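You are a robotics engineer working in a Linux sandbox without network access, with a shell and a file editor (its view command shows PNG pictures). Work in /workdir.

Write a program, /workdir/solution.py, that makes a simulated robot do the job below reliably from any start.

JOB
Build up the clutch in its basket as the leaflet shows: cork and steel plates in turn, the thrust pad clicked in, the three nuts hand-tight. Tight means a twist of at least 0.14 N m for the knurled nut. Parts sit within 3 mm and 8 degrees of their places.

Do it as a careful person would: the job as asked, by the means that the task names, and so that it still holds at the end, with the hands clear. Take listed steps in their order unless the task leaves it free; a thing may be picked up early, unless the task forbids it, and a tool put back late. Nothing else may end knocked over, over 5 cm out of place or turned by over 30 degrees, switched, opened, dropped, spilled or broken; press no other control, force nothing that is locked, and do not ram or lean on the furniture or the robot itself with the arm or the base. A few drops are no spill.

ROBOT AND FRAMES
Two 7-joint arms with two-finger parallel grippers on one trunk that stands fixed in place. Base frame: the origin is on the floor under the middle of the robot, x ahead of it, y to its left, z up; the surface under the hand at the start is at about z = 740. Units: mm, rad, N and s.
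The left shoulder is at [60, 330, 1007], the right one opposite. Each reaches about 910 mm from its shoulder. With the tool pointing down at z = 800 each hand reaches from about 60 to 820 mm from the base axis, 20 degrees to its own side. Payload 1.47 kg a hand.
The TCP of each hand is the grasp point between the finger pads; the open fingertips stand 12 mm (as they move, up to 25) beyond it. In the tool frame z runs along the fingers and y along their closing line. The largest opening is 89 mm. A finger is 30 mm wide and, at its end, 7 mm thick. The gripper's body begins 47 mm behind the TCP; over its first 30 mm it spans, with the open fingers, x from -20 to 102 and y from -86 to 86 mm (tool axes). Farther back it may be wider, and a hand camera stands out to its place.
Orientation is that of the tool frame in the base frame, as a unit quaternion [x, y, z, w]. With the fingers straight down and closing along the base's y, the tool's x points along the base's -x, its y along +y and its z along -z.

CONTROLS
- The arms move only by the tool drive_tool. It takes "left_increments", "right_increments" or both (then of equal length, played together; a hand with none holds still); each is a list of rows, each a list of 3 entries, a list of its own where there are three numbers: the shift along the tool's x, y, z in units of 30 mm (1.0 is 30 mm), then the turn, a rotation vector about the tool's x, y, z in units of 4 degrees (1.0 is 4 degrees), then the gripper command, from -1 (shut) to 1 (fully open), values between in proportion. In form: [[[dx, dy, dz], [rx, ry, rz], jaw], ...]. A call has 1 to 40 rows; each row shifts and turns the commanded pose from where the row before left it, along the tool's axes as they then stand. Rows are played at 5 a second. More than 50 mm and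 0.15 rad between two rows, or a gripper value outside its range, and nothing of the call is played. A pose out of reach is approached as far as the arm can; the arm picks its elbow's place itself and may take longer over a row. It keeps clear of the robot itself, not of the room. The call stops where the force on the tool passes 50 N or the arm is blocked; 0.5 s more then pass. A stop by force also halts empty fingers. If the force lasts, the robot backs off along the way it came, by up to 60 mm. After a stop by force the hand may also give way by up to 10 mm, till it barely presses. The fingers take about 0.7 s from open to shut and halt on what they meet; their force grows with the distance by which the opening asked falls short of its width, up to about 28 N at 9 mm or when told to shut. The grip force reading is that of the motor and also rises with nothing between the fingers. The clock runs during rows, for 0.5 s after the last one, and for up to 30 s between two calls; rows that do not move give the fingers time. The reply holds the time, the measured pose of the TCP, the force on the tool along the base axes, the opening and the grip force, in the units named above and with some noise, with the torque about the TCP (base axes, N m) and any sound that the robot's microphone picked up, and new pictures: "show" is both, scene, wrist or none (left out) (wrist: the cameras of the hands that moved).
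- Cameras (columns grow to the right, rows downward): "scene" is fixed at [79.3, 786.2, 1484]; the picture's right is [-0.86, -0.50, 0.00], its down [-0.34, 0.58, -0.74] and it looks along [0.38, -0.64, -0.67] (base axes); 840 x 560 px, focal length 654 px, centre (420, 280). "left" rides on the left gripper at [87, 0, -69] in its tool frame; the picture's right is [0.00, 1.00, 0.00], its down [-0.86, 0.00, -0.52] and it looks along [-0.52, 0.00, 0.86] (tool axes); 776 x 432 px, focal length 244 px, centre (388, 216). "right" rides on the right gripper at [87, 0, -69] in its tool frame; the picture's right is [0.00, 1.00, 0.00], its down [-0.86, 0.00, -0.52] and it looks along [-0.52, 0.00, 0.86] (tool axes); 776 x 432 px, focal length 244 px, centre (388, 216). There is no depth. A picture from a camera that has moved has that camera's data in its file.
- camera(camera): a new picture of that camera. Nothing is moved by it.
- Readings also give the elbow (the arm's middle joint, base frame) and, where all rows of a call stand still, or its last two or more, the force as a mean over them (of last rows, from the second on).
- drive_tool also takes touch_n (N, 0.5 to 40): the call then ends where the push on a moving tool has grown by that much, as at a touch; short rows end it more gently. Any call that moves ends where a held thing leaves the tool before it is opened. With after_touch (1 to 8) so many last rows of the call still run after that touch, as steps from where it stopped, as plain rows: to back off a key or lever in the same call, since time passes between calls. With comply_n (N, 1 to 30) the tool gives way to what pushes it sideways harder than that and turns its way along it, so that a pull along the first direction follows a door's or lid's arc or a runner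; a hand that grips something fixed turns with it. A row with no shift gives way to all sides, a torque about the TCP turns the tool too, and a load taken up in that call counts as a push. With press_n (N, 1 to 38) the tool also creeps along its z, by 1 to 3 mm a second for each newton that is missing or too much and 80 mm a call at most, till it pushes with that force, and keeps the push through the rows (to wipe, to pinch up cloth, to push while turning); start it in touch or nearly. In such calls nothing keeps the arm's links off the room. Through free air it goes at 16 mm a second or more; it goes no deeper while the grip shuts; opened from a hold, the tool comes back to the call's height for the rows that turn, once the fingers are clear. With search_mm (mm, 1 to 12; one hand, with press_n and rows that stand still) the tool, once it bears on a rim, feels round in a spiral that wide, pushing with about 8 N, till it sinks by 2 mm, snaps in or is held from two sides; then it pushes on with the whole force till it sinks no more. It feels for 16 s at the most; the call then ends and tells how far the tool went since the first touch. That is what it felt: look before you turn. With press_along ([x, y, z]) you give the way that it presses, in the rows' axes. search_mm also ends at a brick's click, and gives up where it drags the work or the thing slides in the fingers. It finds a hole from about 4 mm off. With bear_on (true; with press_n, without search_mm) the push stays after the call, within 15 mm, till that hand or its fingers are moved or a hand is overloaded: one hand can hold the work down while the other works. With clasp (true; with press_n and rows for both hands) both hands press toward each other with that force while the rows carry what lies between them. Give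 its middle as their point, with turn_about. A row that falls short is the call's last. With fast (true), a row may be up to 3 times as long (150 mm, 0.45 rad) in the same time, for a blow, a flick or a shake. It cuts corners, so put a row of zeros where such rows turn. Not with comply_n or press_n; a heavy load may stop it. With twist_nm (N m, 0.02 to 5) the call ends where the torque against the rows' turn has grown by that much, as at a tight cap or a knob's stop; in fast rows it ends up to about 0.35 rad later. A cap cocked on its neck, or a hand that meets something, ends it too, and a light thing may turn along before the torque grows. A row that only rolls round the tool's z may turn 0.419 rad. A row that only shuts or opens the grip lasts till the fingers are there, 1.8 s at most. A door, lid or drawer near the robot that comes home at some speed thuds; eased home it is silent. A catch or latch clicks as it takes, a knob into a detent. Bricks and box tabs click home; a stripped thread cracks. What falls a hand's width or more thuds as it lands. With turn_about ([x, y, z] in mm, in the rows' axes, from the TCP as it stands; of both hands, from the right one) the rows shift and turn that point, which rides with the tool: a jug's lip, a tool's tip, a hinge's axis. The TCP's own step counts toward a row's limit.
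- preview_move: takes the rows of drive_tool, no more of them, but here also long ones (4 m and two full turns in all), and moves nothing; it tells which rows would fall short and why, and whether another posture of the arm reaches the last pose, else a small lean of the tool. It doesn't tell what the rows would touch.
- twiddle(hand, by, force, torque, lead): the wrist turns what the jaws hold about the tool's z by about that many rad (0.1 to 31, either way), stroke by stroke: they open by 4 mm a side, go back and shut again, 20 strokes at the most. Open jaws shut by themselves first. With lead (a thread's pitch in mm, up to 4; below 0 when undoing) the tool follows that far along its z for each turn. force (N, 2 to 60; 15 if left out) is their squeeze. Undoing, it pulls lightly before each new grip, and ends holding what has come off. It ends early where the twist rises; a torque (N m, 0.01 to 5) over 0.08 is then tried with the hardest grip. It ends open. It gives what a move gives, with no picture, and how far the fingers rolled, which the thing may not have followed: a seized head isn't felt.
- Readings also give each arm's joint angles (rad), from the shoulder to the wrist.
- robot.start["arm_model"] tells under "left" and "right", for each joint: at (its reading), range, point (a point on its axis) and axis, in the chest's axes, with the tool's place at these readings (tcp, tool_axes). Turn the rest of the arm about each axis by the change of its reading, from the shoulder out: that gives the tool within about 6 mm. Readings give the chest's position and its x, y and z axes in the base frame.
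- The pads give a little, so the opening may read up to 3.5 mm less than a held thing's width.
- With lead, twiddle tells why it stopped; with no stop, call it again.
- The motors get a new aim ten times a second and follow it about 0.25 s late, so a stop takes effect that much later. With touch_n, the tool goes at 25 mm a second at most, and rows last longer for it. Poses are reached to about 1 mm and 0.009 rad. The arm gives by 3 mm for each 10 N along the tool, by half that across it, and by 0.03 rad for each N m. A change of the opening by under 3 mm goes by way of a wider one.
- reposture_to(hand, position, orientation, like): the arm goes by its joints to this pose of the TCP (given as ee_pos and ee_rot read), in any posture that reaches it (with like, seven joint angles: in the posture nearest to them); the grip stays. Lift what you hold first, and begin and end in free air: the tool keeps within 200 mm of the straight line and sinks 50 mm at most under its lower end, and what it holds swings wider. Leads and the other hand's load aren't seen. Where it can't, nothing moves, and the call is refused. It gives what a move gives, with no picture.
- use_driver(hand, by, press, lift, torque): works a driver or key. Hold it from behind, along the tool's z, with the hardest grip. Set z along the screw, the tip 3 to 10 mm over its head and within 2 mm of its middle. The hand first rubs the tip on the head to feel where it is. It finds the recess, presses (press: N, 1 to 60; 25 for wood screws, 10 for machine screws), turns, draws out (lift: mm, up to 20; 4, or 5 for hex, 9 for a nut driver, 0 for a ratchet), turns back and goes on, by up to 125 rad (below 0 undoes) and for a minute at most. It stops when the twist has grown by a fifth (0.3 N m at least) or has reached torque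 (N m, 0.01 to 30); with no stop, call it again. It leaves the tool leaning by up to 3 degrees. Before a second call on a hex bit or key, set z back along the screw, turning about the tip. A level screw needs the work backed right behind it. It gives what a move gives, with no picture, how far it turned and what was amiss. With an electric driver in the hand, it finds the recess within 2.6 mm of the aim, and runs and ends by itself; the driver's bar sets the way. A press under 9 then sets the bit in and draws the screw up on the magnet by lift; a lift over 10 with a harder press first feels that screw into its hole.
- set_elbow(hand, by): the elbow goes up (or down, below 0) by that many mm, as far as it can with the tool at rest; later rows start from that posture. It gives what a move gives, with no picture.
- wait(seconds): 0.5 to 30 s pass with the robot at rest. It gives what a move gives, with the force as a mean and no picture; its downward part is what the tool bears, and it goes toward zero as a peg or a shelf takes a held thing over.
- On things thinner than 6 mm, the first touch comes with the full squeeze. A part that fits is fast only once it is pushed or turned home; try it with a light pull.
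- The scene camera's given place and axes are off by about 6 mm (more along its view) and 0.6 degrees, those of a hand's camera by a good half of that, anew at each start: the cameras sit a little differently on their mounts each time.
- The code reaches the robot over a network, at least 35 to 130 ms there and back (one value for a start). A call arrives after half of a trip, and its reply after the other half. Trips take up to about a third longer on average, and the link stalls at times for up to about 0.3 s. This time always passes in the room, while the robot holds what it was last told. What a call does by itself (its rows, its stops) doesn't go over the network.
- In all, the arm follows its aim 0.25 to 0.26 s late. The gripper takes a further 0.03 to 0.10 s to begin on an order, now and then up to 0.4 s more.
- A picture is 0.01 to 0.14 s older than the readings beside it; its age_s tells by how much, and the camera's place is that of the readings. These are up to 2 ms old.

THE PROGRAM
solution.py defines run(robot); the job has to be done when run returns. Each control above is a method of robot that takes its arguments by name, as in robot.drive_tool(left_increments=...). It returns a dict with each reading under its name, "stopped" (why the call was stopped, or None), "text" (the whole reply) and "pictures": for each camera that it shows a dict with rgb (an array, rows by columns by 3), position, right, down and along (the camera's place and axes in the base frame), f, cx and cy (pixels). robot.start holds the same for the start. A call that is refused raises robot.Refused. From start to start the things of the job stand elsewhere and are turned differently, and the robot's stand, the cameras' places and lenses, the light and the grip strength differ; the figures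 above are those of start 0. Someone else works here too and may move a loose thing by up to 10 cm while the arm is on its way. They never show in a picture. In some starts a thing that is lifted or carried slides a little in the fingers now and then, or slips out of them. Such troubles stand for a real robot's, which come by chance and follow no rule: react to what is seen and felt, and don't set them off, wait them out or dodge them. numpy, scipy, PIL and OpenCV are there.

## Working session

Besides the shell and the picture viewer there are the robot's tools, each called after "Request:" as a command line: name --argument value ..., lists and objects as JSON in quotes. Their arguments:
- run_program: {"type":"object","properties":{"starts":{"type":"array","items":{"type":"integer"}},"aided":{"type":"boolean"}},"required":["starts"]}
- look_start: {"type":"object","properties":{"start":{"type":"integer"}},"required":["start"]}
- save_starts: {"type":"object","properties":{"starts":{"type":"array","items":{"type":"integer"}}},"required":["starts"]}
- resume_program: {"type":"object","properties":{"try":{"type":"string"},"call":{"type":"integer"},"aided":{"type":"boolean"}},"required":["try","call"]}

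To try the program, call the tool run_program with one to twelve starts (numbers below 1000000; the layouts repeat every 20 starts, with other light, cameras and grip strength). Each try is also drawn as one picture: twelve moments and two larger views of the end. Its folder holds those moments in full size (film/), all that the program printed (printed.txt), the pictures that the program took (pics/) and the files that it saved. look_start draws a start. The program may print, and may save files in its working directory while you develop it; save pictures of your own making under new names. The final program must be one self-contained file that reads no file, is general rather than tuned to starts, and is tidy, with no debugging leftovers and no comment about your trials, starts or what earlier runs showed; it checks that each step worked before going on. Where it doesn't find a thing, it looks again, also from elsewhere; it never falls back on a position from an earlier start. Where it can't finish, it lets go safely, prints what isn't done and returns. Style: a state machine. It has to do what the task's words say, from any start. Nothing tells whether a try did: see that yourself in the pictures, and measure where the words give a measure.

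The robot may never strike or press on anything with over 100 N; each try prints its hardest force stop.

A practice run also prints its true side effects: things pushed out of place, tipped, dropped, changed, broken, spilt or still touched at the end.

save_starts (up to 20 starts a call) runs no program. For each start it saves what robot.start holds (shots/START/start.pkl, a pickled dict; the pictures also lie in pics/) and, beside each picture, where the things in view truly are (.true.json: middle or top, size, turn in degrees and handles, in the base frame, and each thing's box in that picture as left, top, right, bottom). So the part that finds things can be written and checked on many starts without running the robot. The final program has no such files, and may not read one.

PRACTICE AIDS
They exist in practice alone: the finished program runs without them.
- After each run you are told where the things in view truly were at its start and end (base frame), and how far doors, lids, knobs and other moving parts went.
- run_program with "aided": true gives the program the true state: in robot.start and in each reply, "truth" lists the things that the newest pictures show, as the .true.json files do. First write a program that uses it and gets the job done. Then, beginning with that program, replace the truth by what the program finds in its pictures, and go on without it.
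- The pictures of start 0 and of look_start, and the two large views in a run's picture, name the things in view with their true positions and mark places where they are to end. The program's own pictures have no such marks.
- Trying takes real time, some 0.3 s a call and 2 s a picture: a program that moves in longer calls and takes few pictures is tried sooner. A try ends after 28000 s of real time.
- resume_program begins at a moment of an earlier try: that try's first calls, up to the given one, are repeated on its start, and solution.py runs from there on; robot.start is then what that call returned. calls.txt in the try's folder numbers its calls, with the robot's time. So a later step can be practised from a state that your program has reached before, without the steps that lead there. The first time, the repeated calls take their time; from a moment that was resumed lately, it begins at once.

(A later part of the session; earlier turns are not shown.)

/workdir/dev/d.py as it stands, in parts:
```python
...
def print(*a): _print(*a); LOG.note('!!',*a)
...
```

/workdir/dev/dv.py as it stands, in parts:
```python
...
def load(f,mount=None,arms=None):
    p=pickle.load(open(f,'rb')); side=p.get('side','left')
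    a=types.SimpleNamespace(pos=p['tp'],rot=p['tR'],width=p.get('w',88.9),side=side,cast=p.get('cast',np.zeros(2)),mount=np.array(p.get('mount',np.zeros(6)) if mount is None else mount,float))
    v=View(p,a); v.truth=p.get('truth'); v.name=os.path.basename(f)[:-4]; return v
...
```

Request:
run_program --starts '[5,20,21,22,24,27,28,30,31,35,36,39]' --aided true

```text
start 5: the program crashed; ended at 116 s after 98 calls; force stops 0; side effects: cl washer is still touched; picture: runs/019_start5/film.png
truly, at the start (base frame, mm): clutch basket middle [550.0, 70.0, 784.0], turned -90.0 degrees; thrust washer middle [608.0, 170.0, 762.0], turned -90.0 degrees; clutch hub middle [398.0, 70.0, 781.0], turned -70.0 degrees; cork plate middle [415.0, 260.0, 761.0], turned -60.0 degrees; steel plate middle [415.0, -120.0, 761.0], turned -78.0 degrees; cork plate middle [565.0, 260.0, 761.0], turned -63.0 degrees; steel plate middle [565.0, -120.0, 761.0], turned -107.0 degrees; cork plate middle [415.0, 400.0, 761.0], turned -57.0 degrees; steel plate middle [565.0, -260.0, 761.0], turned -40.0 degrees; cork plate middle [565.0, 400.0, 761.0], turned -61.0 degrees; pressure plate middle [415.0, -260.0, 769.0], turned -75.0 degrees; clutch spring middle [305.0, 187.0, 750.0], turned 117.0 degrees; clutch spring middle [576.0, -27.0, 762.0], turned 156.0 degrees; clutch spring middle [307.0, 304.0, 750.0], turned -134.0 degrees; thrust pad middle [641.0, 17.0, 759.0], turned -83.0 degrees; knurled nut middle [393.0, -37.0, 757.0], turned 72.0 degrees
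truly, at the end (base frame, mm): clutch basket middle [550.0, 70.0, 784.0], turned -90.0 degrees; thrust washer middle [608.0, 170.0, 802.0], turned -90.0 degrees; clutch hub middle [398.0, 70.0, 781.0], turned -70.0 degrees; cork plate middle [415.0, 260.0, 761.0], turned -60.0 degrees; steel plate middle [415.0, -120.0, 761.0], turned -78.0 degrees; cork plate middle [565.0, 260.0, 761.0], turned -63.0 degrees; steel plate middle [565.0, -120.0, 761.0], turned -107.0 degrees; cork plate middle [415.0, 400.0, 761.0], turned -57.0 degrees; steel plate middle [565.0, -260.0, 761.0], turned -40.0 degrees; cork plate middle [565.0, 400.0, 761.0], turned -61.0 degrees; pressure plate middle [415.0, -260.0, 769.0], turned -75.0 degrees; clutch spring middle [305.0, 187.0, 750.0], turned 117.0 degrees; clutch spring middle [576.0, -27.0, 762.0], turned 156.0 degrees; clutch spring middle [307.0, 304.0, 750.0], turned -134.0 degrees; thrust pad middle [641.0, 17.0, 759.0], turned -84.0 degrees; knurled nut middle [393.0, -37.0, 757.0], turned 71.0 degrees
Traceback (most recent call last):
  File "solution.py", line 1667, in run
    try: job.run()
         ~~~~~~~^^
  File "solution.py", line 1154, in run
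    state = state()
  File "solution.py", line 1651, in carry
    v=self.left.look(); measure_held(v,k,self.held.beyond(v.tool_pos,v.tool_rot))
                        ~~~~~~~~~~~~^^^^^^^^^^^^^^^^^^^^^^^^^^^^^^^^^^^^^^^^^^^^^
  File "solution.py", line 1593, in w
    r=f(*a,**k); LOG.note(name,*show(r,a)); return r
  File "solution.py", line 612, in measure_held
    return fits[fits[1][1] > fits[0][1] + 0.05]
           ~~~~^^^^^^^^^^^^^^^^^^^^^^^^^^^^^^^^
TypeError: list indices must be integers or slices, not numpy.bool

start 20: the program crashed; ended at 128 s after 101 calls; force stops 0; side effects: cl washer is still touched; picture: runs/019_start20/film.png
truly, at the start (base frame, mm): clutch basket middle [550.0, 70.0, 784.0], turned -90.0 degrees; thrust washer middle [608.0, 170.0, 762.0], turned -90.0 degrees; clutch hub middle [398.0, 70.0, 781.0], turned -70.0 degrees; cork plate middle [415.0, 260.0, 761.0], turned -60.0 degrees; steel plate middle [415.0, -120.0, 761.0], turned -78.0 degrees; cork plate middle [565.0, 260.0, 761.0], turned -63.0 degrees; steel plate middle [565.0, -120.0, 761.0], turned -107.0 degrees; cork plate middle [415.0, 400.0, 761.0], turned -57.0 degrees; steel plate middle [565.0, -260.0, 761.0], turned -40.0 degrees; cork plate middle [565.0, 400.0, 761.0], turned -61.0 degrees; pressure plate middle [352.0, -258.0, 761.0], turned 90.0 degrees; clutch spring middle [319.0, 208.0, 750.0], turned 61.0 degrees; clutch spring middle [302.0, 162.0, 750.0], turned 92.0 degrees; clutch spring middle [684.0, 306.0, 750.0], turned -84.0 degrees; thrust pad middle [562.0, -18.0, 759.0], turned -122.0 degrees; knurled nut middle [668.0, -25.0, 745.0], turned 133.0 degrees
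truly, at the end (base frame, mm): clutch basket middle [550.0, 70.0, 784.0], turned -90.0 degrees; thrust washer middle [550.0, 70.0, 867.0], turned 153.0 degrees; clutch hub middle [398.0, 70.0, 781.0], turned -70.0 degrees; cork plate middle [415.0, 260.0, 761.0], turned -60.0 degrees; steel plate middle [415.0, -120.0, 761.0], turned -78.0 degrees; cork plate middle [565.0, 260.0, 761.0], turned -63.0 degrees; steel plate middle [565.0, -120.0, 761.0], turned -107.0 degrees; cork plate middle [415.0, 400.0, 761.0], turned -57.0 degrees; steel plate middle [565.0, -260.0, 761.0], turned -40.0 degrees; cork plate middle [565.0, 400.0, 761.0], turned -61.0 degrees; pressure plate middle [352.0, -258.0, 761.0], turned 90.0 degrees; clutch spring middle [319.0, 208.0, 750.0], turned 61.0 degrees; clutch spring middle [302.0, 162.0, 750.0], turned 92.0 degrees; clutch spring middle [684.0, 306.0, 750.0], turned -84.0 degrees; thrust pad middle [562.0, -18.0, 759.0], turned -122.0 degrees; knurled nut middle [668.0, -25.0, 745.0], turned 133.0 degrees
Traceback (most recent call last):
  File "solution.py", line 1667, in run
    try: job.run()
         ~~~~~~~^^
  File "solution.py", line 1154, in run
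    state = state()
  File "solution.py", line 1638, in w
    return f(self,*a,**k)
  File "solution.py", line 1403, in sight_in
    pose, share = measure_held(view, kind, guess)
                  ~~~~~~~~~~~~^^^^^^^^^^^^^^^^^^^
  File "solution.py", line 1593, in w
    r=f(*a,**k); LOG.note(name,*show(r,a)); return r
  File "solution.py", line 612, in measure_held
    return fits[fits[1][1] > fits[0][1] + 0.05]
           ~~~~^^^^^^^^^^^^^^^^^^^^^^^^^^^^^^^^
TypeError: list indices must be integers or slices, not numpy.bool

start 21: the program crashed; ended at 124 s after 103 calls; force stops 0; side effects: cl washer is still touched; picture: runs/019_start21/film.png
truly, at the start (base frame, mm): clutch basket middle [450.0, 120.0, 784.0], turned -90.0 degrees; thrust washer middle [508.0, 220.0, 762.0], turned -90.0 degrees; clutch hub middle [245.0, 158.0, 781.0], turned -26.0 degrees; cork plate middle [315.0, 310.0, 761.0], turned -60.0 degrees; steel plate middle [315.0, -70.0, 761.0], turned -78.0 degrees; cork plate middle [465.0, 310.0, 761.0], turned -63.0 degrees; steel plate middle [465.0, -70.0, 761.0], turned -107.0 degrees; cork plate middle [315.0, 450.0, 761.0], turned -57.0 degrees; steel plate middle [465.0, -210.0, 761.0], turned -40.0 degrees; cork plate middle [465.0, 450.0, 761.0], turned -61.0 degrees; pressure plate middle [247.0, -271.0, 758.0], turned 69.0 degrees; clutch spring middle [205.0, 70.0, 750.0], turned 149.0 degrees; clutch spring middle [205.0, 422.0, 750.0], turned 179.0 degrees; clutch spring middle [347.0, 64.0, 762.0], turned 53.0 degrees; thrust pad middle [574.0, 15.0, 747.0], turned -129.0 degrees; knurled nut middle [204.0, -28.0, 745.0], turned 141.0 degrees
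truly, at the end (base frame, mm): clutch basket middle [450.0, 120.0, 784.0], turned -90.0 degrees; thrust washer middle [449.0, 120.0, 867.0], turned 154.0 degrees; clutch hub middle [245.0, 158.0, 781.0], turned -26.0 degrees; cork plate middle [315.0, 310.0, 761.0], turned -60.0 degrees; steel plate middle [315.0, -70.0, 761.0], turned -78.0 degrees; cork plate middle [465.0, 310.0, 761.0], turned -63.0 degrees; steel plate middle [465.0, -70.0, 761.0], turned -107.0 degrees; cork plate middle [315.0, 450.0, 761.0], turned -57.0 degrees; steel plate middle [465.0, -210.0, 761.0], turned -40.0 degrees; cork plate middle [465.0, 450.0, 761.0], turned -61.0 degrees; pressure plate middle [247.0, -271.0, 758.0], turned 69.0 degrees; clutch spring middle [205.0, 70.0, 750.0], turned 149.0 degrees; clutch spring middle [205.0, 422.0, 750.0], turned 179.0 degrees; clutch spring middle [347.0, 64.0, 762.0], turned 53.0 degrees; thrust pad middle [574.0, 15.0, 747.0], turned -129.0 degrees; knurled nut middle [204.0, -28.0, 745.0], turned 141.0 degrees
Traceback (most recent call last):
  File "solution.py", line 1667, in run
    try: job.run()
         ~~~~~~~^^
  File "solution.py", line 1154, in run
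    state = state()
  File "solution.py", line 1638, in w
    return f(self,*a,**k)
  File "solution.py", line 1403, in sight_in
    pose, share = measure_held(view, kind, guess)
                  ~~~~~~~~~~~~^^^^^^^^^^^^^^^^^^^
  File "solution.py", line 1593, in w
    r=f(*a,**k); LOG.note(name,*show(r,a)); return r
  File "solution.py", line 612, in measure_held
    return fits[fits[1][1] > fits[0][1] + 0.05]
           ~~~~^^^^^^^^^^^^^^^^^^^^^^^^^^^^^^^^
TypeError: list indices must be integers or slices, not numpy.bool

start 22: the program ran to its end; ended at 285 s after 285 calls; force stops 0; side effects: none; picture: runs/019_start22/film.png
truly, at the start (base frame, mm): clutch basket middle [550.0, 170.0, 784.0], turned -90.0 degrees; thrust washer middle [608.0, 270.0, 762.0], turned -90.0 degrees; clutch hub middle [355.0, 159.0, 781.0], turned 13.0 degrees; cork plate middle [415.0, 360.0, 761.0], turned -60.0 degrees; steel plate middle [415.0, -20.0, 761.0], turned -78.0 degrees; cork plate middle [565.0, 360.0, 761.0], turned -63.0 degrees; steel plate middle [565.0, -20.0, 761.0], turned -107.0 degrees; cork plate middle [415.0, 500.0, 761.0], turned -57.0 degrees; steel plate middle [565.0, -160.0, 761.0], turned -40.0 degrees; cork plate middle [565.0, 500.0, 761.0], turned -61.0 degrees; pressure plate middle [415.0, -202.0, 764.0], turned 0.0 degrees; clutch spring middle [309.0, 5.0, 750.0], turned 136.0 degrees; clutch spring middle [439.0, 132.0, 762.0], turned -32.0 degrees; clutch spring middle [310.0, 46.0, 747.0], turned -89.0 degrees; thrust pad middle [656.0, 248.0, 747.0], turned 60.0 degrees; knurled nut middle [312.0, -129.0, 745.0], turned 44.0 degrees
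truly, at the end (base frame, mm): clutch basket middle [550.0, 170.0, 784.0], turned -90.0 degrees; thrust washer middle [608.0, 270.0, 762.0], turned -90.0 degrees; clutch hub middle [355.0, 159.0, 781.0], turned 13.0 degrees; cork plate middle [415.0, 360.0, 761.0], turned -60.0 degrees; steel plate middle [415.0, -20.0, 761.0], turned -78.0 degrees; cork plate middle [565.0, 360.0, 761.0], turned -63.0 degrees; steel plate middle [565.0, -20.0, 761.0], turned -107.0 degrees; cork plate middle [415.0, 500.0, 761.0], turned -57.0 degrees; steel plate middle [565.0, -160.0, 761.0], turned -40.0 degrees; cork plate middle [565.0, 500.0, 761.0], turned -61.0 degrees; pressure plate middle [415.0, -202.0, 764.0], turned 0.0 degrees; clutch spring middle [309.0, 5.0, 750.0], turned 136.0 degrees; clutch spring middle [439.0, 132.0, 762.0], turned -32.0 degrees; clutch spring middle [310.0, 46.0, 747.0], turned -89.0 degrees; thrust pad middle [656.0, 248.0, 747.0], turned 60.0 degrees; knurled nut middle [312.0, -129.0, 745.0], turned 44.0 degrees
Trouble: the right arm was stopped on its way
Trouble: the right arm was stopped on its way
Trouble: the right arm was stopped on its way
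Trouble: the right arm was stopped on its way
Trouble: the right arm was stopped on its way
Trouble: the right arm was stopped on its way
Trouble: the right arm was stopped on its way
Trouble: the right arm was stopped on its way
Trouble: the right arm was stopped on its way
Not fitted: thrust washer, hub, cork plate, steel plate, cork plate, steel plate, cork plate, steel plate, cork plate, pressure plate, thrust pad, spring, spring, spring, nut, nut, nut

start 24: the program ran to its end; ended at 243 s after 261 calls; force stops 0; side effects: pressed on wallx- with the arm or base; picture: runs/019_start24/film.png
truly, at the start (base frame, mm): clutch basket middle [550.0, 170.0, 784.0], turned -90.0 degrees; thrust washer middle [608.0, 270.0, 762.0], turned -90.0 degrees; clutch hub middle [398.0, 170.0, 781.0], turned -70.0 degrees; cork plate middle [415.0, 360.0, 761.0], turned -60.0 degrees; steel plate middle [415.0, -20.0, 761.0], turned -78.0 degrees; cork plate middle [565.0, 360.0, 761.0], turned -63.0 degrees; steel plate middle [565.0, -20.0, 761.0], turned -107.0 degrees; cork plate middle [415.0, 500.0, 761.0], turned -57.0 degrees; steel plate middle [565.0, -160.0, 761.0], turned -40.0 degrees; cork plate middle [565.0, 500.0, 761.0], turned -61.0 degrees; pressure plate middle [423.0, -200.0, 764.0], turned -3.0 degrees; clutch spring middle [308.0, 36.0, 750.0], turned 15.0 degrees; clutch spring middle [313.0, 409.0, 750.0], turned -25.0 degrees; clutch spring middle [308.0, 143.0, 750.0], turned -163.0 degrees; thrust pad middle [654.0, 22.0, 747.0], turned 17.0 degrees; knurled nut middle [663.0, 100.0, 745.0], turned -103.0 degrees
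truly, at the end (base frame, mm): clutch basket middle [550.0, 170.0, 784.0], turned -90.0 degrees; thrust washer middle [608.0, 270.0, 762.0], turned -90.0 degrees; clutch hub middle [398.0, 170.0, 781.0], turned -70.0 degrees; cork plate middle [415.0, 360.0, 761.0], turned -60.0 degrees; steel plate middle [415.0, -20.0, 761.0], turned -78.0 degrees; cork plate middle [565.0, 360.0, 761.0], turned -63.0 degrees; steel plate middle [565.0, -20.0, 761.0], turned -107.0 degrees; cork plate middle [415.0, 500.0, 761.0], turned -57.0 degrees; steel plate middle [565.0, -160.0, 761.0], turned -40.0 degrees; cork plate middle [565.0, 500.0, 761.0], turned -61.0 degrees; pressure plate middle [423.0, -200.0, 764.0], turned -3.0 degrees; clutch spring middle [308.0, 36.0, 750.0], turned 15.0 degrees; clutch spring middle [313.0, 409.0, 750.0], turned -25.0 degrees; clutch spring middle [308.0, 143.0, 750.0], turned -163.0 degrees; knurled nut middle [663.0, 100.0, 745.0], turned -103.0 degrees; knurled nut middle [306.0, -35.0, 745.0], turned -43.0 degrees
Trouble: the right arm was stopped on its way
Trouble: the right arm was stopped on its way
Trouble: the right arm was stopped on its way
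Trouble: the right arm was stopped on its way
Trouble: the right arm was stopped on its way
Trouble: the right arm was stopped on its way
Trouble: the right arm was stopped on its way
Trouble: the right arm was stopped on its way
Trouble: the right arm was stopped on its way
Trouble: the right arm was stopped on its way
Not fitted: thrust washer, hub, cork plate, steel plate, cork plate, steel plate, cork plate, steel plate, cork plate, pressure plate, thrust pad, spring, spring, spring, nut, nut, nut

start 27: the program crashed; ended at 120 s after 101 calls; force stops 0; side effects: cl washer is still touched; picture: runs/019_start27/film.png
truly, at the start (base frame, mm): clutch basket middle [500.0, 70.0, 784.0], turned -90.0 degrees; thrust washer middle [558.0, 170.0, 762.0], turned -90.0 degrees; clutch hub middle [327.0, 44.0, 781.0], turned 169.0 degrees; cork plate middle [365.0, 260.0, 761.0], turned -60.0 degrees; steel plate middle [365.0, -120.0, 761.0], turned -78.0 degrees; cork plate middle [515.0, 260.0, 761.0], turned -63.0 degrees; steel plate middle [515.0, -120.0, 761.0], turned -107.0 degrees; cork plate middle [365.0, 400.0, 761.0], turned -57.0 degrees; steel plate middle [515.0, -260.0, 761.0], turned -40.0 degrees; cork plate middle [515.0, 400.0, 761.0], turned -61.0 degrees; pressure plate middle [370.0, -279.0, 763.0], turned 96.0 degrees; clutch spring middle [489.0, 162.0, 762.0], turned -152.0 degrees; clutch spring middle [603.0, 12.0, 750.0], turned 22.0 degrees; clutch spring middle [445.0, 157.0, 762.0], turned 171.0 degrees; thrust pad middle [632.0, -127.0, 751.0], turned -170.0 degrees; knurled nut middle [265.0, -74.0, 750.0], turned -82.0 degrees
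truly, at the end (base frame, mm): clutch basket middle [500.0, 70.0, 784.0], turned -90.0 degrees; thrust washer middle [499.0, 70.0, 868.0], turned -31.0 degrees; clutch hub middle [327.0, 44.0, 781.0], turned 169.0 degrees; cork plate middle [365.0, 260.0, 761.0], turned -60.0 degrees; steel plate middle [365.0, -120.0, 761.0], turned -78.0 degrees; cork plate middle [515.0, 260.0, 761.0], turned -63.0 degrees; steel plate middle [515.0, -120.0, 761.0], turned -107.0 degrees; cork plate middle [365.0, 400.0, 761.0], turned -57.0 degrees; steel plate middle [515.0, -260.0, 761.0], turned -40.0 degrees; cork plate middle [515.0, 400.0, 761.0], turned -61.0 degrees; pressure plate middle [370.0, -279.0, 763.0], turned 96.0 degrees; clutch spring middle [489.0, 162.0, 762.0], turned -152.0 degrees; clutch spring middle [603.0, 12.0, 750.0], turned 22.0 degrees; clutch spring middle [445.0, 157.0, 762.0], turned 171.0 degrees; thrust pad middle [632.0, -127.0, 751.0], turned -170.0 degrees; knurled nut middle [265.0, -74.0, 750.0], turned -82.0 degrees
Traceback (most recent call last):
  File "solution.py", line 1667, in run
    try: job.run()
         ~~~~~~~^^
  File "solution.py", line 1154, in run
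    state = state()
  File "solution.py", line 1638, in w
    return f(self,*a,**k)
  File "solution.py", line 1403, in sight_in
    pose, share = measure_held(view, kind, guess)
                  ~~~~~~~~~~~~^^^^^^^^^^^^^^^^^^^
  File "solution.py", line 1593, in w
    r=f(*a,**k); LOG.note(name,*show(r,a)); return r
  File "solution.py", line 612, in measure_held
    return fits[fits[1][1] > fits[0][1] + 0.05]
           ~~~~^^^^^^^^^^^^^^^^^^^^^^^^^^^^^^^^
TypeError: list indices must be integers or slices, not numpy.bool

start 28: the program crashed; ended at 127 s after 100 calls; force stops 0; side effects: cl washer is still touched; picture: runs/019_start28/film.png
truly, at the start (base frame, mm): clutch basket middle [617.0, 41.0, 784.0], turned 105.0 degrees; thrust washer middle [658.0, 170.0, 762.0], turned -90.0 degrees; clutch hub middle [395.0, 31.0, 781.0], turned -108.0 degrees; cork plate middle [465.0, 260.0, 761.0], turned -60.0 degrees; steel plate middle [465.0, -120.0, 761.0], turned -78.0 degrees; cork plate middle [615.0, 260.0, 761.0], turned -63.0 degrees; steel plate middle [615.0, -120.0, 761.0], turned -107.0 degrees; cork plate middle [465.0, 400.0, 761.0], turned -57.0 degrees; steel plate middle [615.0, -260.0, 761.0], turned -40.0 degrees; cork plate middle [615.0, 400.0, 761.0], turned -61.0 degrees; pressure plate middle [461.0, -285.0, 763.0], turned 17.0 degrees; clutch spring middle [416.0, 132.0, 762.0], turned 136.0 degrees; clutch spring middle [508.0, 47.0, 762.0], turned -70.0 degrees; clutch spring middle [366.0, 331.0, 750.0], turned -178.0 degrees; thrust pad middle [720.0, -234.0, 747.0], turned -167.0 degrees; knurled nut middle [704.0, -77.0, 751.0], turned -80.0 degrees
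truly, at the end (base frame, mm): clutch basket middle [617.0, 41.0, 784.0], turned 105.0 degrees; thrust washer middle [617.0, 41.0, 866.0], turned 152.0 degrees; clutch hub middle [395.0, 31.0, 781.0], turned -108.0 degrees; cork plate middle [465.0, 260.0, 761.0], turned -60.0 degrees; steel plate middle [465.0, -120.0, 761.0], turned -78.0 degrees; cork plate middle [615.0, 260.0, 761.0], turned -63.0 degrees; steel plate middle [615.0, -120.0, 761.0], turned -107.0 degrees; cork plate middle [465.0, 400.0, 761.0], turned -57.0 degrees; steel plate middle [615.0, -260.0, 761.0], turned -40.0 degrees; cork plate middle [615.0, 400.0, 761.0], turned -61.0 degrees; pressure plate middle [461.0, -285.0, 763.0], turned 17.0 degrees; clutch spring middle [416.0, 132.0, 762.0], turned 136.0 degrees; clutch spring middle [508.0, 47.0, 762.0], turned -70.0 degrees; clutch spring middle [366.0, 331.0, 750.0], turned -178.0 degrees; thrust pad middle [720.0, -234.0, 747.0], turned -167.0 degrees; knurled nut middle [704.0, -77.0, 751.0], turned -80.0 degrees
Traceback (most recent call last):
  File "solution.py", line 1667, in run
    try: job.run()
         ~~~~~~~^^
  File "solution.py", line 1154, in run
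    state = state()
  File "solution.py", line 1638, in w
    return f(self,*a,**k)
  File "solution.py", line 1403, in sight_in
    pose, share = measure_held(view, kind, guess)
                  ~~~~~~~~~~~~^^^^^^^^^^^^^^^^^^^
  File "solution.py", line 1593, in w
    r=f(*a,**k); LOG.note(name,*show(r,a)); return r
  File "solution.py", line 612, in measure_held
    return fits[fits[1][1] > fits[0][1] + 0.05]
           ~~~~^^^^^^^^^^^^^^^^^^^^^^^^^^^^^^^^
TypeError: list indices must be integers or slices, not numpy.bool

start 30: the program ran to its end; ended at 238 s after 235 calls; force stops 0; side effects: none; picture: runs/019_start30/film.png
truly, at the start (base frame, mm): clutch basket middle [650.0, 170.0, 784.0], turned -90.0 degrees; thrust washer middle [708.0, 270.0, 762.0], turned -90.0 degrees; clutch hub middle [512.0, 181.0, 781.0], turned -166.0 degrees; cork plate middle [515.0, 360.0, 761.0], turned -60.0 degrees; steel plate middle [515.0, -20.0, 761.0], turned -78.0 degrees; cork plate middle [665.0, 360.0, 761.0], turned -63.0 degrees; steel plate middle [665.0, -20.0, 761.0], turned -107.0 degrees; cork plate middle [515.0, 500.0, 761.0], turned -57.0 degrees; steel plate middle [665.0, -160.0, 761.0], turned -40.0 degrees; cork plate middle [665.0, 500.0, 761.0], turned -61.0 degrees; pressure plate middle [521.0, -227.0, 761.0], turned 175.0 degrees; clutch spring middle [405.0, 280.0, 750.0], turned -144.0 degrees; clutch spring middle [638.0, 84.0, 762.0], turned -94.0 degrees; clutch spring middle [412.0, 404.0, 750.0], turned -130.0 degrees; thrust pad middle [761.0, -106.0, 747.0], turned 54.0 degrees; knurled nut middle [405.0, 159.0, 745.0], turned 144.0 degrees
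truly, at the end (base frame, mm): clutch basket middle [650.0, 170.0, 784.0], turned -90.0 degrees; thrust washer middle [708.0, 270.0, 762.0], turned -90.0 degrees; clutch hub middle [512.0, 181.0, 781.0], turned -166.0 degrees; cork plate middle [515.0, 360.0, 761.0], turned -60.0 degrees; steel plate middle [515.0, -20.0, 761.0], turned -78.0 degrees; cork plate middle [665.0, 360.0, 761.0], turned -63.0 degrees; steel plate middle [665.0, -20.0, 761.0], turned -107.0 degrees; cork plate middle [515.0, 500.0, 761.0], turned -57.0 degrees; steel plate middle [665.0, -160.0, 761.0], turned -40.0 degrees; cork plate middle [665.0, 500.0, 761.0], turned -61.0 degrees; pressure plate middle [521.0, -227.0, 761.0], turned 175.0 degrees; clutch spring middle [405.0, 280.0, 750.0], turned -144.0 degrees; clutch spring middle [638.0, 84.0, 762.0], turned -94.0 degrees; clutch spring middle [412.0, 404.0, 750.0], turned -130.0 degrees; thrust pad middle [761.0, -106.0, 747.0], turned 54.0 degrees; knurled nut middle [405.0, 159.0, 745.0], turned 144.0 degrees
Trouble: the right arm was stopped on its way
Trouble: the right arm was stopped on its way
Trouble: the right arm was stopped on its way
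Trouble: the right arm was stopped on its way
Trouble: the right arm was stopped on its way
Trouble: the right arm was stopped on its way
Trouble: the right arm was stopped on its way
Trouble: the right arm was stopped on its way
Trouble: the right arm was stopped on its way
Not fitted: thrust washer, hub, cork plate, steel plate, cork plate, steel plate, cork plate, steel plate, cork plate, pressure plate, thrust pad, spring, spring, spring, nut, nut, nut

start 31: the program crashed; ended at 120 s after 101 calls; force stops 0; side effects: cl washer is still touched; picture: runs/019_start31/film.png
truly, at the start (base frame, mm): clutch basket middle [450.0, 120.0, 784.0], turned -90.0 degrees; thrust washer middle [508.0, 220.0, 762.0], turned -90.0 degrees; clutch hub middle [253.0, 116.0, 781.0], turned -93.0 degrees; cork plate middle [315.0, 310.0, 761.0], turned -60.0 degrees; steel plate middle [315.0, -70.0, 761.0], turned -78.0 degrees; cork plate middle [465.0, 310.0, 761.0], turned -63.0 degrees; steel plate middle [465.0, -70.0, 761.0], turned -107.0 degrees; cork plate middle [315.0, 450.0, 761.0], turned -57.0 degrees; steel plate middle [465.0, -210.0, 761.0], turned -40.0 degrees; cork plate middle [465.0, 450.0, 761.0], turned -61.0 degrees; pressure plate middle [271.0, -297.0, 757.0], turned -122.0 degrees; clutch spring middle [308.0, 41.0, 762.0], turned 37.0 degrees; clutch spring middle [575.0, 171.0, 747.0], turned 85.0 degrees; clutch spring middle [359.0, 89.0, 762.0], turned 12.0 degrees; thrust pad middle [579.0, -117.0, 747.0], turned 179.0 degrees; knurled nut middle [344.0, 174.0, 757.0], turned 151.0 degrees
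truly, at the end (base frame, mm): clutch basket middle [450.0, 120.0, 784.0], turned -90.0 degrees; thrust washer middle [450.0, 120.0, 867.0], turned 151.0 degrees; clutch hub middle [253.0, 116.0, 781.0], turned -93.0 degrees; cork plate middle [315.0, 310.0, 761.0], turned -60.0 degrees; steel plate middle [315.0, -70.0, 761.0], turned -78.0 degrees; cork plate middle [465.0, 310.0, 761.0], turned -63.0 degrees; steel plate middle [465.0, -70.0, 761.0], turned -107.0 degrees; cork plate middle [315.0, 450.0, 761.0], turned -57.0 degrees; steel plate middle [465.0, -210.0, 761.0], turned -40.0 degrees; cork plate middle [465.0, 450.0, 761.0], turned -61.0 degrees; pressure plate middle [271.0, -297.0, 757.0], turned -122.0 degrees; clutch spring middle [308.0, 41.0, 762.0], turned 37.0 degrees; clutch spring middle [575.0, 171.0, 747.0], turned 85.0 degrees; clutch spring middle [359.0, 89.0, 762.0], turned 12.0 degrees; thrust pad middle [579.0, -117.0, 747.0], turned 179.0 degrees; knurled nut middle [344.0, 174.0, 757.0], turned 151.0 degrees
Traceback (most recent call last):
  File "solution.py", line 1667, in run
    try: job.run()
         ~~~~~~~^^
  File "solution.py", line 1154, in run
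    state = state()
  File "solution.py", line 1638, in w
    return f(self,*a,**k)
  File "solution.py", line 1403, in sight_in
    pose, share = measure_held(view, kind, guess)
                  ~~~~~~~~~~~~^^^^^^^^^^^^^^^^^^^
  File "solution.py", line 1593, in w
    r=f(*a,**k); LOG.note(name,*show(r,a)); return r
  File "solution.py", line 612, in measure_held
    return fits[fits[1][1] > fits[0][1] + 0.05]
           ~~~~^^^^^^^^^^^^^^^^^^^^^^^^^^^^^^^^
TypeError: list indices must be integers or slices, not numpy.bool

start 35: the program crashed; ended at 121 s after 101 calls; force stops 0; side effects: cl washer is still touched; picture: runs/019_start35/film.png
truly, at the start (base frame, mm): clutch basket middle [458.0, 75.0, 784.0], turned -90.0 degrees; thrust washer middle [516.0, 175.0, 762.0], turned -90.0 degrees; clutch hub middle [306.0, 75.0, 781.0], turned -70.0 degrees; cork plate middle [323.0, 265.0, 761.0], turned -60.0 degrees; steel plate middle [323.0, -115.0, 761.0], turned -78.0 degrees; cork plate middle [473.0, 265.0, 761.0], turned -63.0 degrees; steel plate middle [473.0, -115.0, 761.0], turned -107.0 degrees; cork plate middle [324.0, 405.0, 761.0], turned -57.0 degrees; steel plate middle [473.0, -255.0, 761.0], turned -40.0 degrees; cork plate middle [474.0, 405.0, 761.0], turned -61.0 degrees; pressure plate middle [261.0, -333.0, 757.0], turned 138.0 degrees; clutch spring middle [207.0, 288.0, 750.0], turned -165.0 degrees; clutch spring middle [198.0, 8.0, 750.0], turned 111.0 degrees; clutch spring middle [223.0, -3.0, 747.0], turned -110.0 degrees; thrust pad middle [428.0, 158.0, 759.0], turned -2.0 degrees; knurled nut middle [270.0, -17.0, 757.0], turned -90.0 degrees
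truly, at the end (base frame, mm): clutch basket middle [458.0, 75.0, 784.0], turned -90.0 degrees; thrust washer middle [459.0, 74.0, 868.0], turned -24.0 degrees; clutch hub middle [306.0, 75.0, 781.0], turned -70.0 degrees; cork plate middle [323.0, 265.0, 761.0], turned -60.0 degrees; steel plate middle [323.0, -115.0, 761.0], turned -78.0 degrees; cork plate middle [473.0, 265.0, 761.0], turned -63.0 degrees; steel plate middle [473.0, -115.0, 761.0], turned -107.0 degrees; cork plate middle [324.0, 405.0, 761.0], turned -57.0 degrees; steel plate middle [473.0, -255.0, 761.0], turned -40.0 degrees; cork plate middle [474.0, 405.0, 761.0], turned -61.0 degrees; pressure plate middle [261.0, -333.0, 757.0], turned 138.0 degrees; clutch spring middle [207.0, 288.0, 750.0], turned -165.0 degrees; clutch spring middle [198.0, 8.0, 750.0], turned 111.0 degrees; clutch spring middle [223.0, -3.0, 747.0], turned -110.0 degrees; thrust pad middle [428.0, 158.0, 759.0], turned -2.0 degrees; knurled nut middle [270.0, -17.0, 757.0], turned -90.0 degrees
Traceback (most recent call last):
  File "solution.py", line 1667, in run
    try: job.run()
         ~~~~~~~^^
  File "solution.py", line 1154, in run
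    state = state()
  File "solution.py", line 1638, in w
    return f(self,*a,**k)
  File "solution.py", line 1403, in sight_in
    pose, share = measure_held(view, kind, guess)
                  ~~~~~~~~~~~~^^^^^^^^^^^^^^^^^^^
  File "solution.py", line 1593, in w
    r=f(*a,**k); LOG.note(name,*show(r,a)); return r
  File "solution.py", line 612, in measure_held
    return fits[fits[1][1] > fits[0][1] + 0.05]
           ~~~~^^^^^^^^^^^^^^^^^^^^^^^^^^^^^^^^
TypeError: list indices must be integers or slices, not numpy.bool

start 36: the program ran to its end; ended at 246 s after 257 calls; force stops 0; side effects: none; picture: runs/019_start36/film.png
truly, at the start (base frame, mm): clutch basket middle [450.0, 170.0, 784.0], turned -90.0 degrees; thrust washer middle [508.0, 270.0, 762.0], turned -90.0 degrees; clutch hub middle [298.0, 170.0, 781.0], turned -70.0 degrees; cork plate middle [315.0, 360.0, 761.0], turned -60.0 degrees; steel plate middle [315.0, -20.0, 761.0], turned -78.0 degrees; cork plate middle [465.0, 360.0, 761.0], turned -63.0 degrees; steel plate middle [465.0, -20.0, 761.0], turned -107.0 degrees; cork plate middle [315.0, 500.0, 761.0], turned -57.0 degrees; steel plate middle [465.0, -160.0, 761.0], turned -40.0 degrees; cork plate middle [465.0, 500.0, 761.0], turned -61.0 degrees; pressure plate middle [246.0, -214.0, 758.0], turned 67.0 degrees; clutch spring middle [205.0, 143.0, 750.0], turned 180.0 degrees; clutch spring middle [574.0, 403.0, 750.0], turned -117.0 degrees; clutch spring middle [216.0, 340.0, 750.0], turned 30.0 degrees; thrust pad middle [526.0, 76.0, 759.0], turned 9.0 degrees; knurled nut middle [220.0, -115.0, 745.0], turned -116.0 degrees
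truly, at the end (base frame, mm): clutch basket middle [450.0, 170.0, 784.0], turned -90.0 degrees; thrust washer middle [508.0, 270.0, 762.0], turned -90.0 degrees; clutch hub middle [298.0, 170.0, 781.0], turned -70.0 degrees; cork plate middle [315.0, 360.0, 761.0], turned -60.0 degrees; steel plate middle [315.0, -20.0, 761.0], turned -78.0 degrees; cork plate middle [465.0, 360.0, 761.0], turned -63.0 degrees; steel plate middle [465.0, -20.0, 761.0], turned -107.0 degrees; cork plate middle [315.0, 500.0, 761.0], turned -57.0 degrees; steel plate middle [465.0, -160.0, 761.0], turned -40.0 degrees; cork plate middle [465.0, 500.0, 761.0], turned -61.0 degrees; pressure plate middle [246.0, -214.0, 758.0], turned 67.0 degrees; clutch spring middle [205.0, 143.0, 750.0], turned 180.0 degrees; clutch spring middle [574.0, 403.0, 750.0], turned -117.0 degrees; clutch spring middle [216.0, 340.0, 750.0], turned 30.0 degrees; knurled nut middle [220.0, -115.0, 745.0], turned -116.0 degrees; knurled nut middle [238.0, 66.0, 757.0], turned 9.0 degrees
Trouble: the right arm was stopped on its way
Trouble: the right arm was stopped on its way
Trouble: the right arm was stopped on its way
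Trouble: the right arm was stopped on its way
Trouble: the right arm was stopped on its way
Trouble: the right arm was stopped on its way
Trouble: the right arm was stopped on its way
Trouble: the right arm was stopped on its way
Trouble: the right arm was stopped on its way
Not fitted: thrust washer, hub, cork plate, steel plate, cork plate, steel plate, cork plate, steel plate, cork plate, pressure plate, thrust pad, spring, spring, spring, nut, nut, nut

start 39: the program crashed; ended at 117 s after 102 calls; force stops 0; side effects: cl washer is still touched; picture: runs/019_start39/film.png
truly, at the start (base frame, mm): clutch basket middle [500.0, 70.0, 784.0], turned -90.0 degrees; thrust washer middle [558.0, 170.0, 762.0], turned -90.0 degrees; clutch hub middle [348.0, 70.0, 781.0], turned -70.0 degrees; cork plate middle [365.0, 260.0, 761.0], turned -60.0 degrees; steel plate middle [365.0, -120.0, 761.0], turned -78.0 degrees; cork plate middle [515.0, 260.0, 761.0], turned -63.0 degrees; steel plate middle [515.0, -120.0, 761.0], turned -107.0 degrees; cork plate middle [365.0, 400.0, 761.0], turned -57.0 degrees; steel plate middle [515.0, -260.0, 761.0], turned -40.0 degrees; cork plate middle [515.0, 400.0, 761.0], turned -61.0 degrees; pressure plate middle [359.0, -359.0, 756.0], turned -120.0 degrees; clutch spring middle [377.0, 160.0, 762.0], turned -112.0 degrees; clutch spring middle [248.0, 50.0, 750.0], turned 179.0 degrees; clutch spring middle [590.0, 113.0, 762.0], turned 14.0 degrees; thrust pad middle [461.0, -19.0, 759.0], turned 140.0 degrees; knurled nut middle [272.0, -29.0, 745.0], turned -54.0 degrees
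truly, at the end (base frame, mm): clutch basket middle [500.0, 70.0, 784.0], turned -90.0 degrees; thrust washer middle [499.0, 71.0, 866.0], turned 147.0 degrees; clutch hub middle [348.0, 70.0, 781.0], turned -70.0 degrees; cork plate middle [365.0, 260.0, 761.0], turned -60.0 degrees; steel plate middle [365.0, -120.0, 761.0], turned -78.0 degrees; cork plate middle [515.0, 260.0, 761.0], turned -63.0 degrees; steel plate middle [515.0, -120.0, 761.0], turned -107.0 degrees; cork plate middle [365.0, 400.0, 761.0], turned -57.0 degrees; steel plate middle [515.0, -260.0, 761.0], turned -40.0 degrees; cork plate middle [515.0, 400.0, 761.0], turned -61.0 degrees; pressure plate middle [359.0, -359.0, 756.0], turned -120.0 degrees; clutch spring middle [377.0, 160.0, 762.0], turned -112.0 degrees; clutch spring middle [248.0, 50.0, 750.0], turned 179.0 degrees; clutch spring middle [590.0, 113.0, 762.0], turned 14.0 degrees; thrust pad middle [461.0, -19.0, 759.0], turned 140.0 degrees; knurled nut middle [272.0, -29.0, 745.0], turned -54.0 degrees
Traceback (most recent call last):
  File "solution.py", line 1667, in run
    try: job.run()
         ~~~~~~~^^
  File "solution.py", line 1154, in run
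    state = state()
  File "solution.py", line 1638, in w
    return f(self,*a,**k)
  File "solution.py", line 1403, in sight_in
    pose, share = measure_held(view, kind, guess)
                  ~~~~~~~~~~~~^^^^^^^^^^^^^^^^^^^
  File "solution.py", line 1593, in w
    r=f(*a,**k); LOG.note(name,*show(r,a)); return r
  File "solution.py", line 612, in measure_held
    return fits[fits[1][1] > fits[0][1] + 0.05]
           ~~~~^^^^^^^^^^^^^^^^^^^^^^^^^^^^^^^^
TypeError: list indices must be integers or slices, not numpy.bool
```

```bash
cd /workdir/dev; for s in 22 24 30 36; do echo == $s; grep -v " camera " ../runs/019_start$s/log.txt | grep -m1 -B3 "stopped" | cut -c1-420; done; echo; grep "stopped" ../runs/019_start24/log.txt | cut -c1-330 | sed -n 2,10p; python3 - <<'E'
import pickle
s=pickle.load(open('/workdir/shots/4/start.pkl','rb'))
print(s['right_ee_pos'],s['right_elbow'],s['right_joint angles']); print(s['arm_model']['right']['range']); print(s['arm_model']['right']['point'])
E
```

```text
== 22
21 reposture_to {hand: left} t19.9 p[641.8,554.9,924.8] ypr[35.2,0.2,-0.2] f[0.0,0.5,-0.4] w88.8
23 reposture_to {hand: left} t22.5 p[279.5,400.2,1000.2] ypr[37.3,-0.3,0.0] f[0.2,0.5,-0.4] w88.8
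24 drv {right: 1} t23.3 p[280.0,-399.6,999.9] ypr[-37.4,0.2,-0.1] f[-0.7,0.3,-0.6] w88.7
25 reposture_to {hand: right} t25.0 p[350.7,-220.9,975.0] ypr[-18.6,-0.3,-0.9] f[-0.3,-0.9,0.8] w88.7 | the right forearm leant on something, up to 54 N | stopped (right hand): the arm was blocked; the commanded pose is now the measured one
== 24
21 reposture_to {hand: left} t19.6 p[636.1,557.0,926.0] ypr[35.6,0.0,-0.3] f[-0.3,0.2,1.1] w88.7
23 reposture_to {hand: left} t22.9 p[280.3,400.4,999.9] ypr[37.6,-0.2,-0.1] f[1.0,0.1,0.0] w88.7
24 drv {right: 1} t23.6 p[279.8,-400.1,1000.0] ypr[-37.6,0.1,0.2] f[0.4,0.0,-0.9] w88.7
25 reposture_to {hand: right} t25.3 p[350.7,-225.2,974.6] ypr[-18.6,0.0,-0.9] f[0.2,0.8,-0.5] w88.7 | the right forearm leant on something, up to 51 N | stopped (right hand): the arm was blocked; the commanded pose is now the measured one
== 30
# == overview step 0 call 0 
1 reposture_to {hand: right} t2.0 p[385.8,-153.3,1101.3] ypr[-5.0,0.4,0.7] f[0.6,0.2,-0.1] w88.7 | the right forearm leant on something, up to 34 N | stopped (right hand): the arm was blocked; the commanded pose is now the measured one
== 36
# == overview step 0 call 0 
1 reposture_to {hand: right} t2.1 p[385.3,-192.5,1064.0] ypr[-9.5,0.7,0.6] f[-0.9,0.7,-0.3] w88.7 | the right forearm leant on something, up to 58 N | stopped (right hand): the arm was blocked (forearm on something outside); the commanded pose is now the measured one

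# !! Trouble: the right arm was stopped on its way
29 reposture_to {hand: right} t28.5 p[350.0,-234.8,976.0] ypr[-19.6,-0.1,-1.0] f[0.3,0.0,-0.4] w88.7 | the right forearm leant on something, up to 21 N | stopped (right hand): the arm was blocked (forearm on something outside); the commanded pose is now the measured one
# !! Trouble: the right arm was stopped on its way
61 reposture_to {hand: right} t58.5 p[333.8,-256.6,969.7] ypr[-20.1,0.0,-0.8] f[-0.6,0.2,-0.1] w88.7 | the right forearm leant on something, up to 35 N | stopped (right hand): the arm was blocked; the commanded pose is now the measured one
# !! Trouble: the right arm was stopped on its way
107 reposture_to {hand: right} t99.4 p[316.2,-145.6,924.8] ypr[0.5,0.6,-1.4] f[0.1,0.8,0.6] w88.7 | the right forearm leant on something, up to 300 N | stopped (right hand): the arm was blocked (forearm on something outside); the commanded pose is now the measured one
# !! Trouble: the right arm was stopped on its way
139 reposture_to {hand: right} t130.3 p[351.7,-221.1,974.1] ypr[-18.3,0.3,-0.9] f[0.7,0.7,0.2] w88.7 | the right forearm leant on something, up to 42 N | stopped (right hand): the arm was blocked; the commanded pose is now the measured one
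# !! Trouble: the right arm was stopped on its way
[382.8, -82.7, 1107.3] [49.5, -342.5, 1303.3] [0.754, -0.236, -0.087, 1.885, -0.021, 1.491, -2.47]
[[-3.05433, 3.05433], [-2.02458, 2.05949], [-3.05433, 3.05433], [-0.05236, 3.15905], [-3.05433, 3.05433], [-1.65806, 3.10669], [-3.05433, 3.05433]]
[[60.0, -330.0, 0.0], [60.0, -330.0, 0.0], [10.1, -376.9, 284.9], [50.3, -345.4, 297.1], [323.3, -130.2, 347.0], [323.3, -130.2, 347.0], [382.7, -82.8, 250.0]]
```

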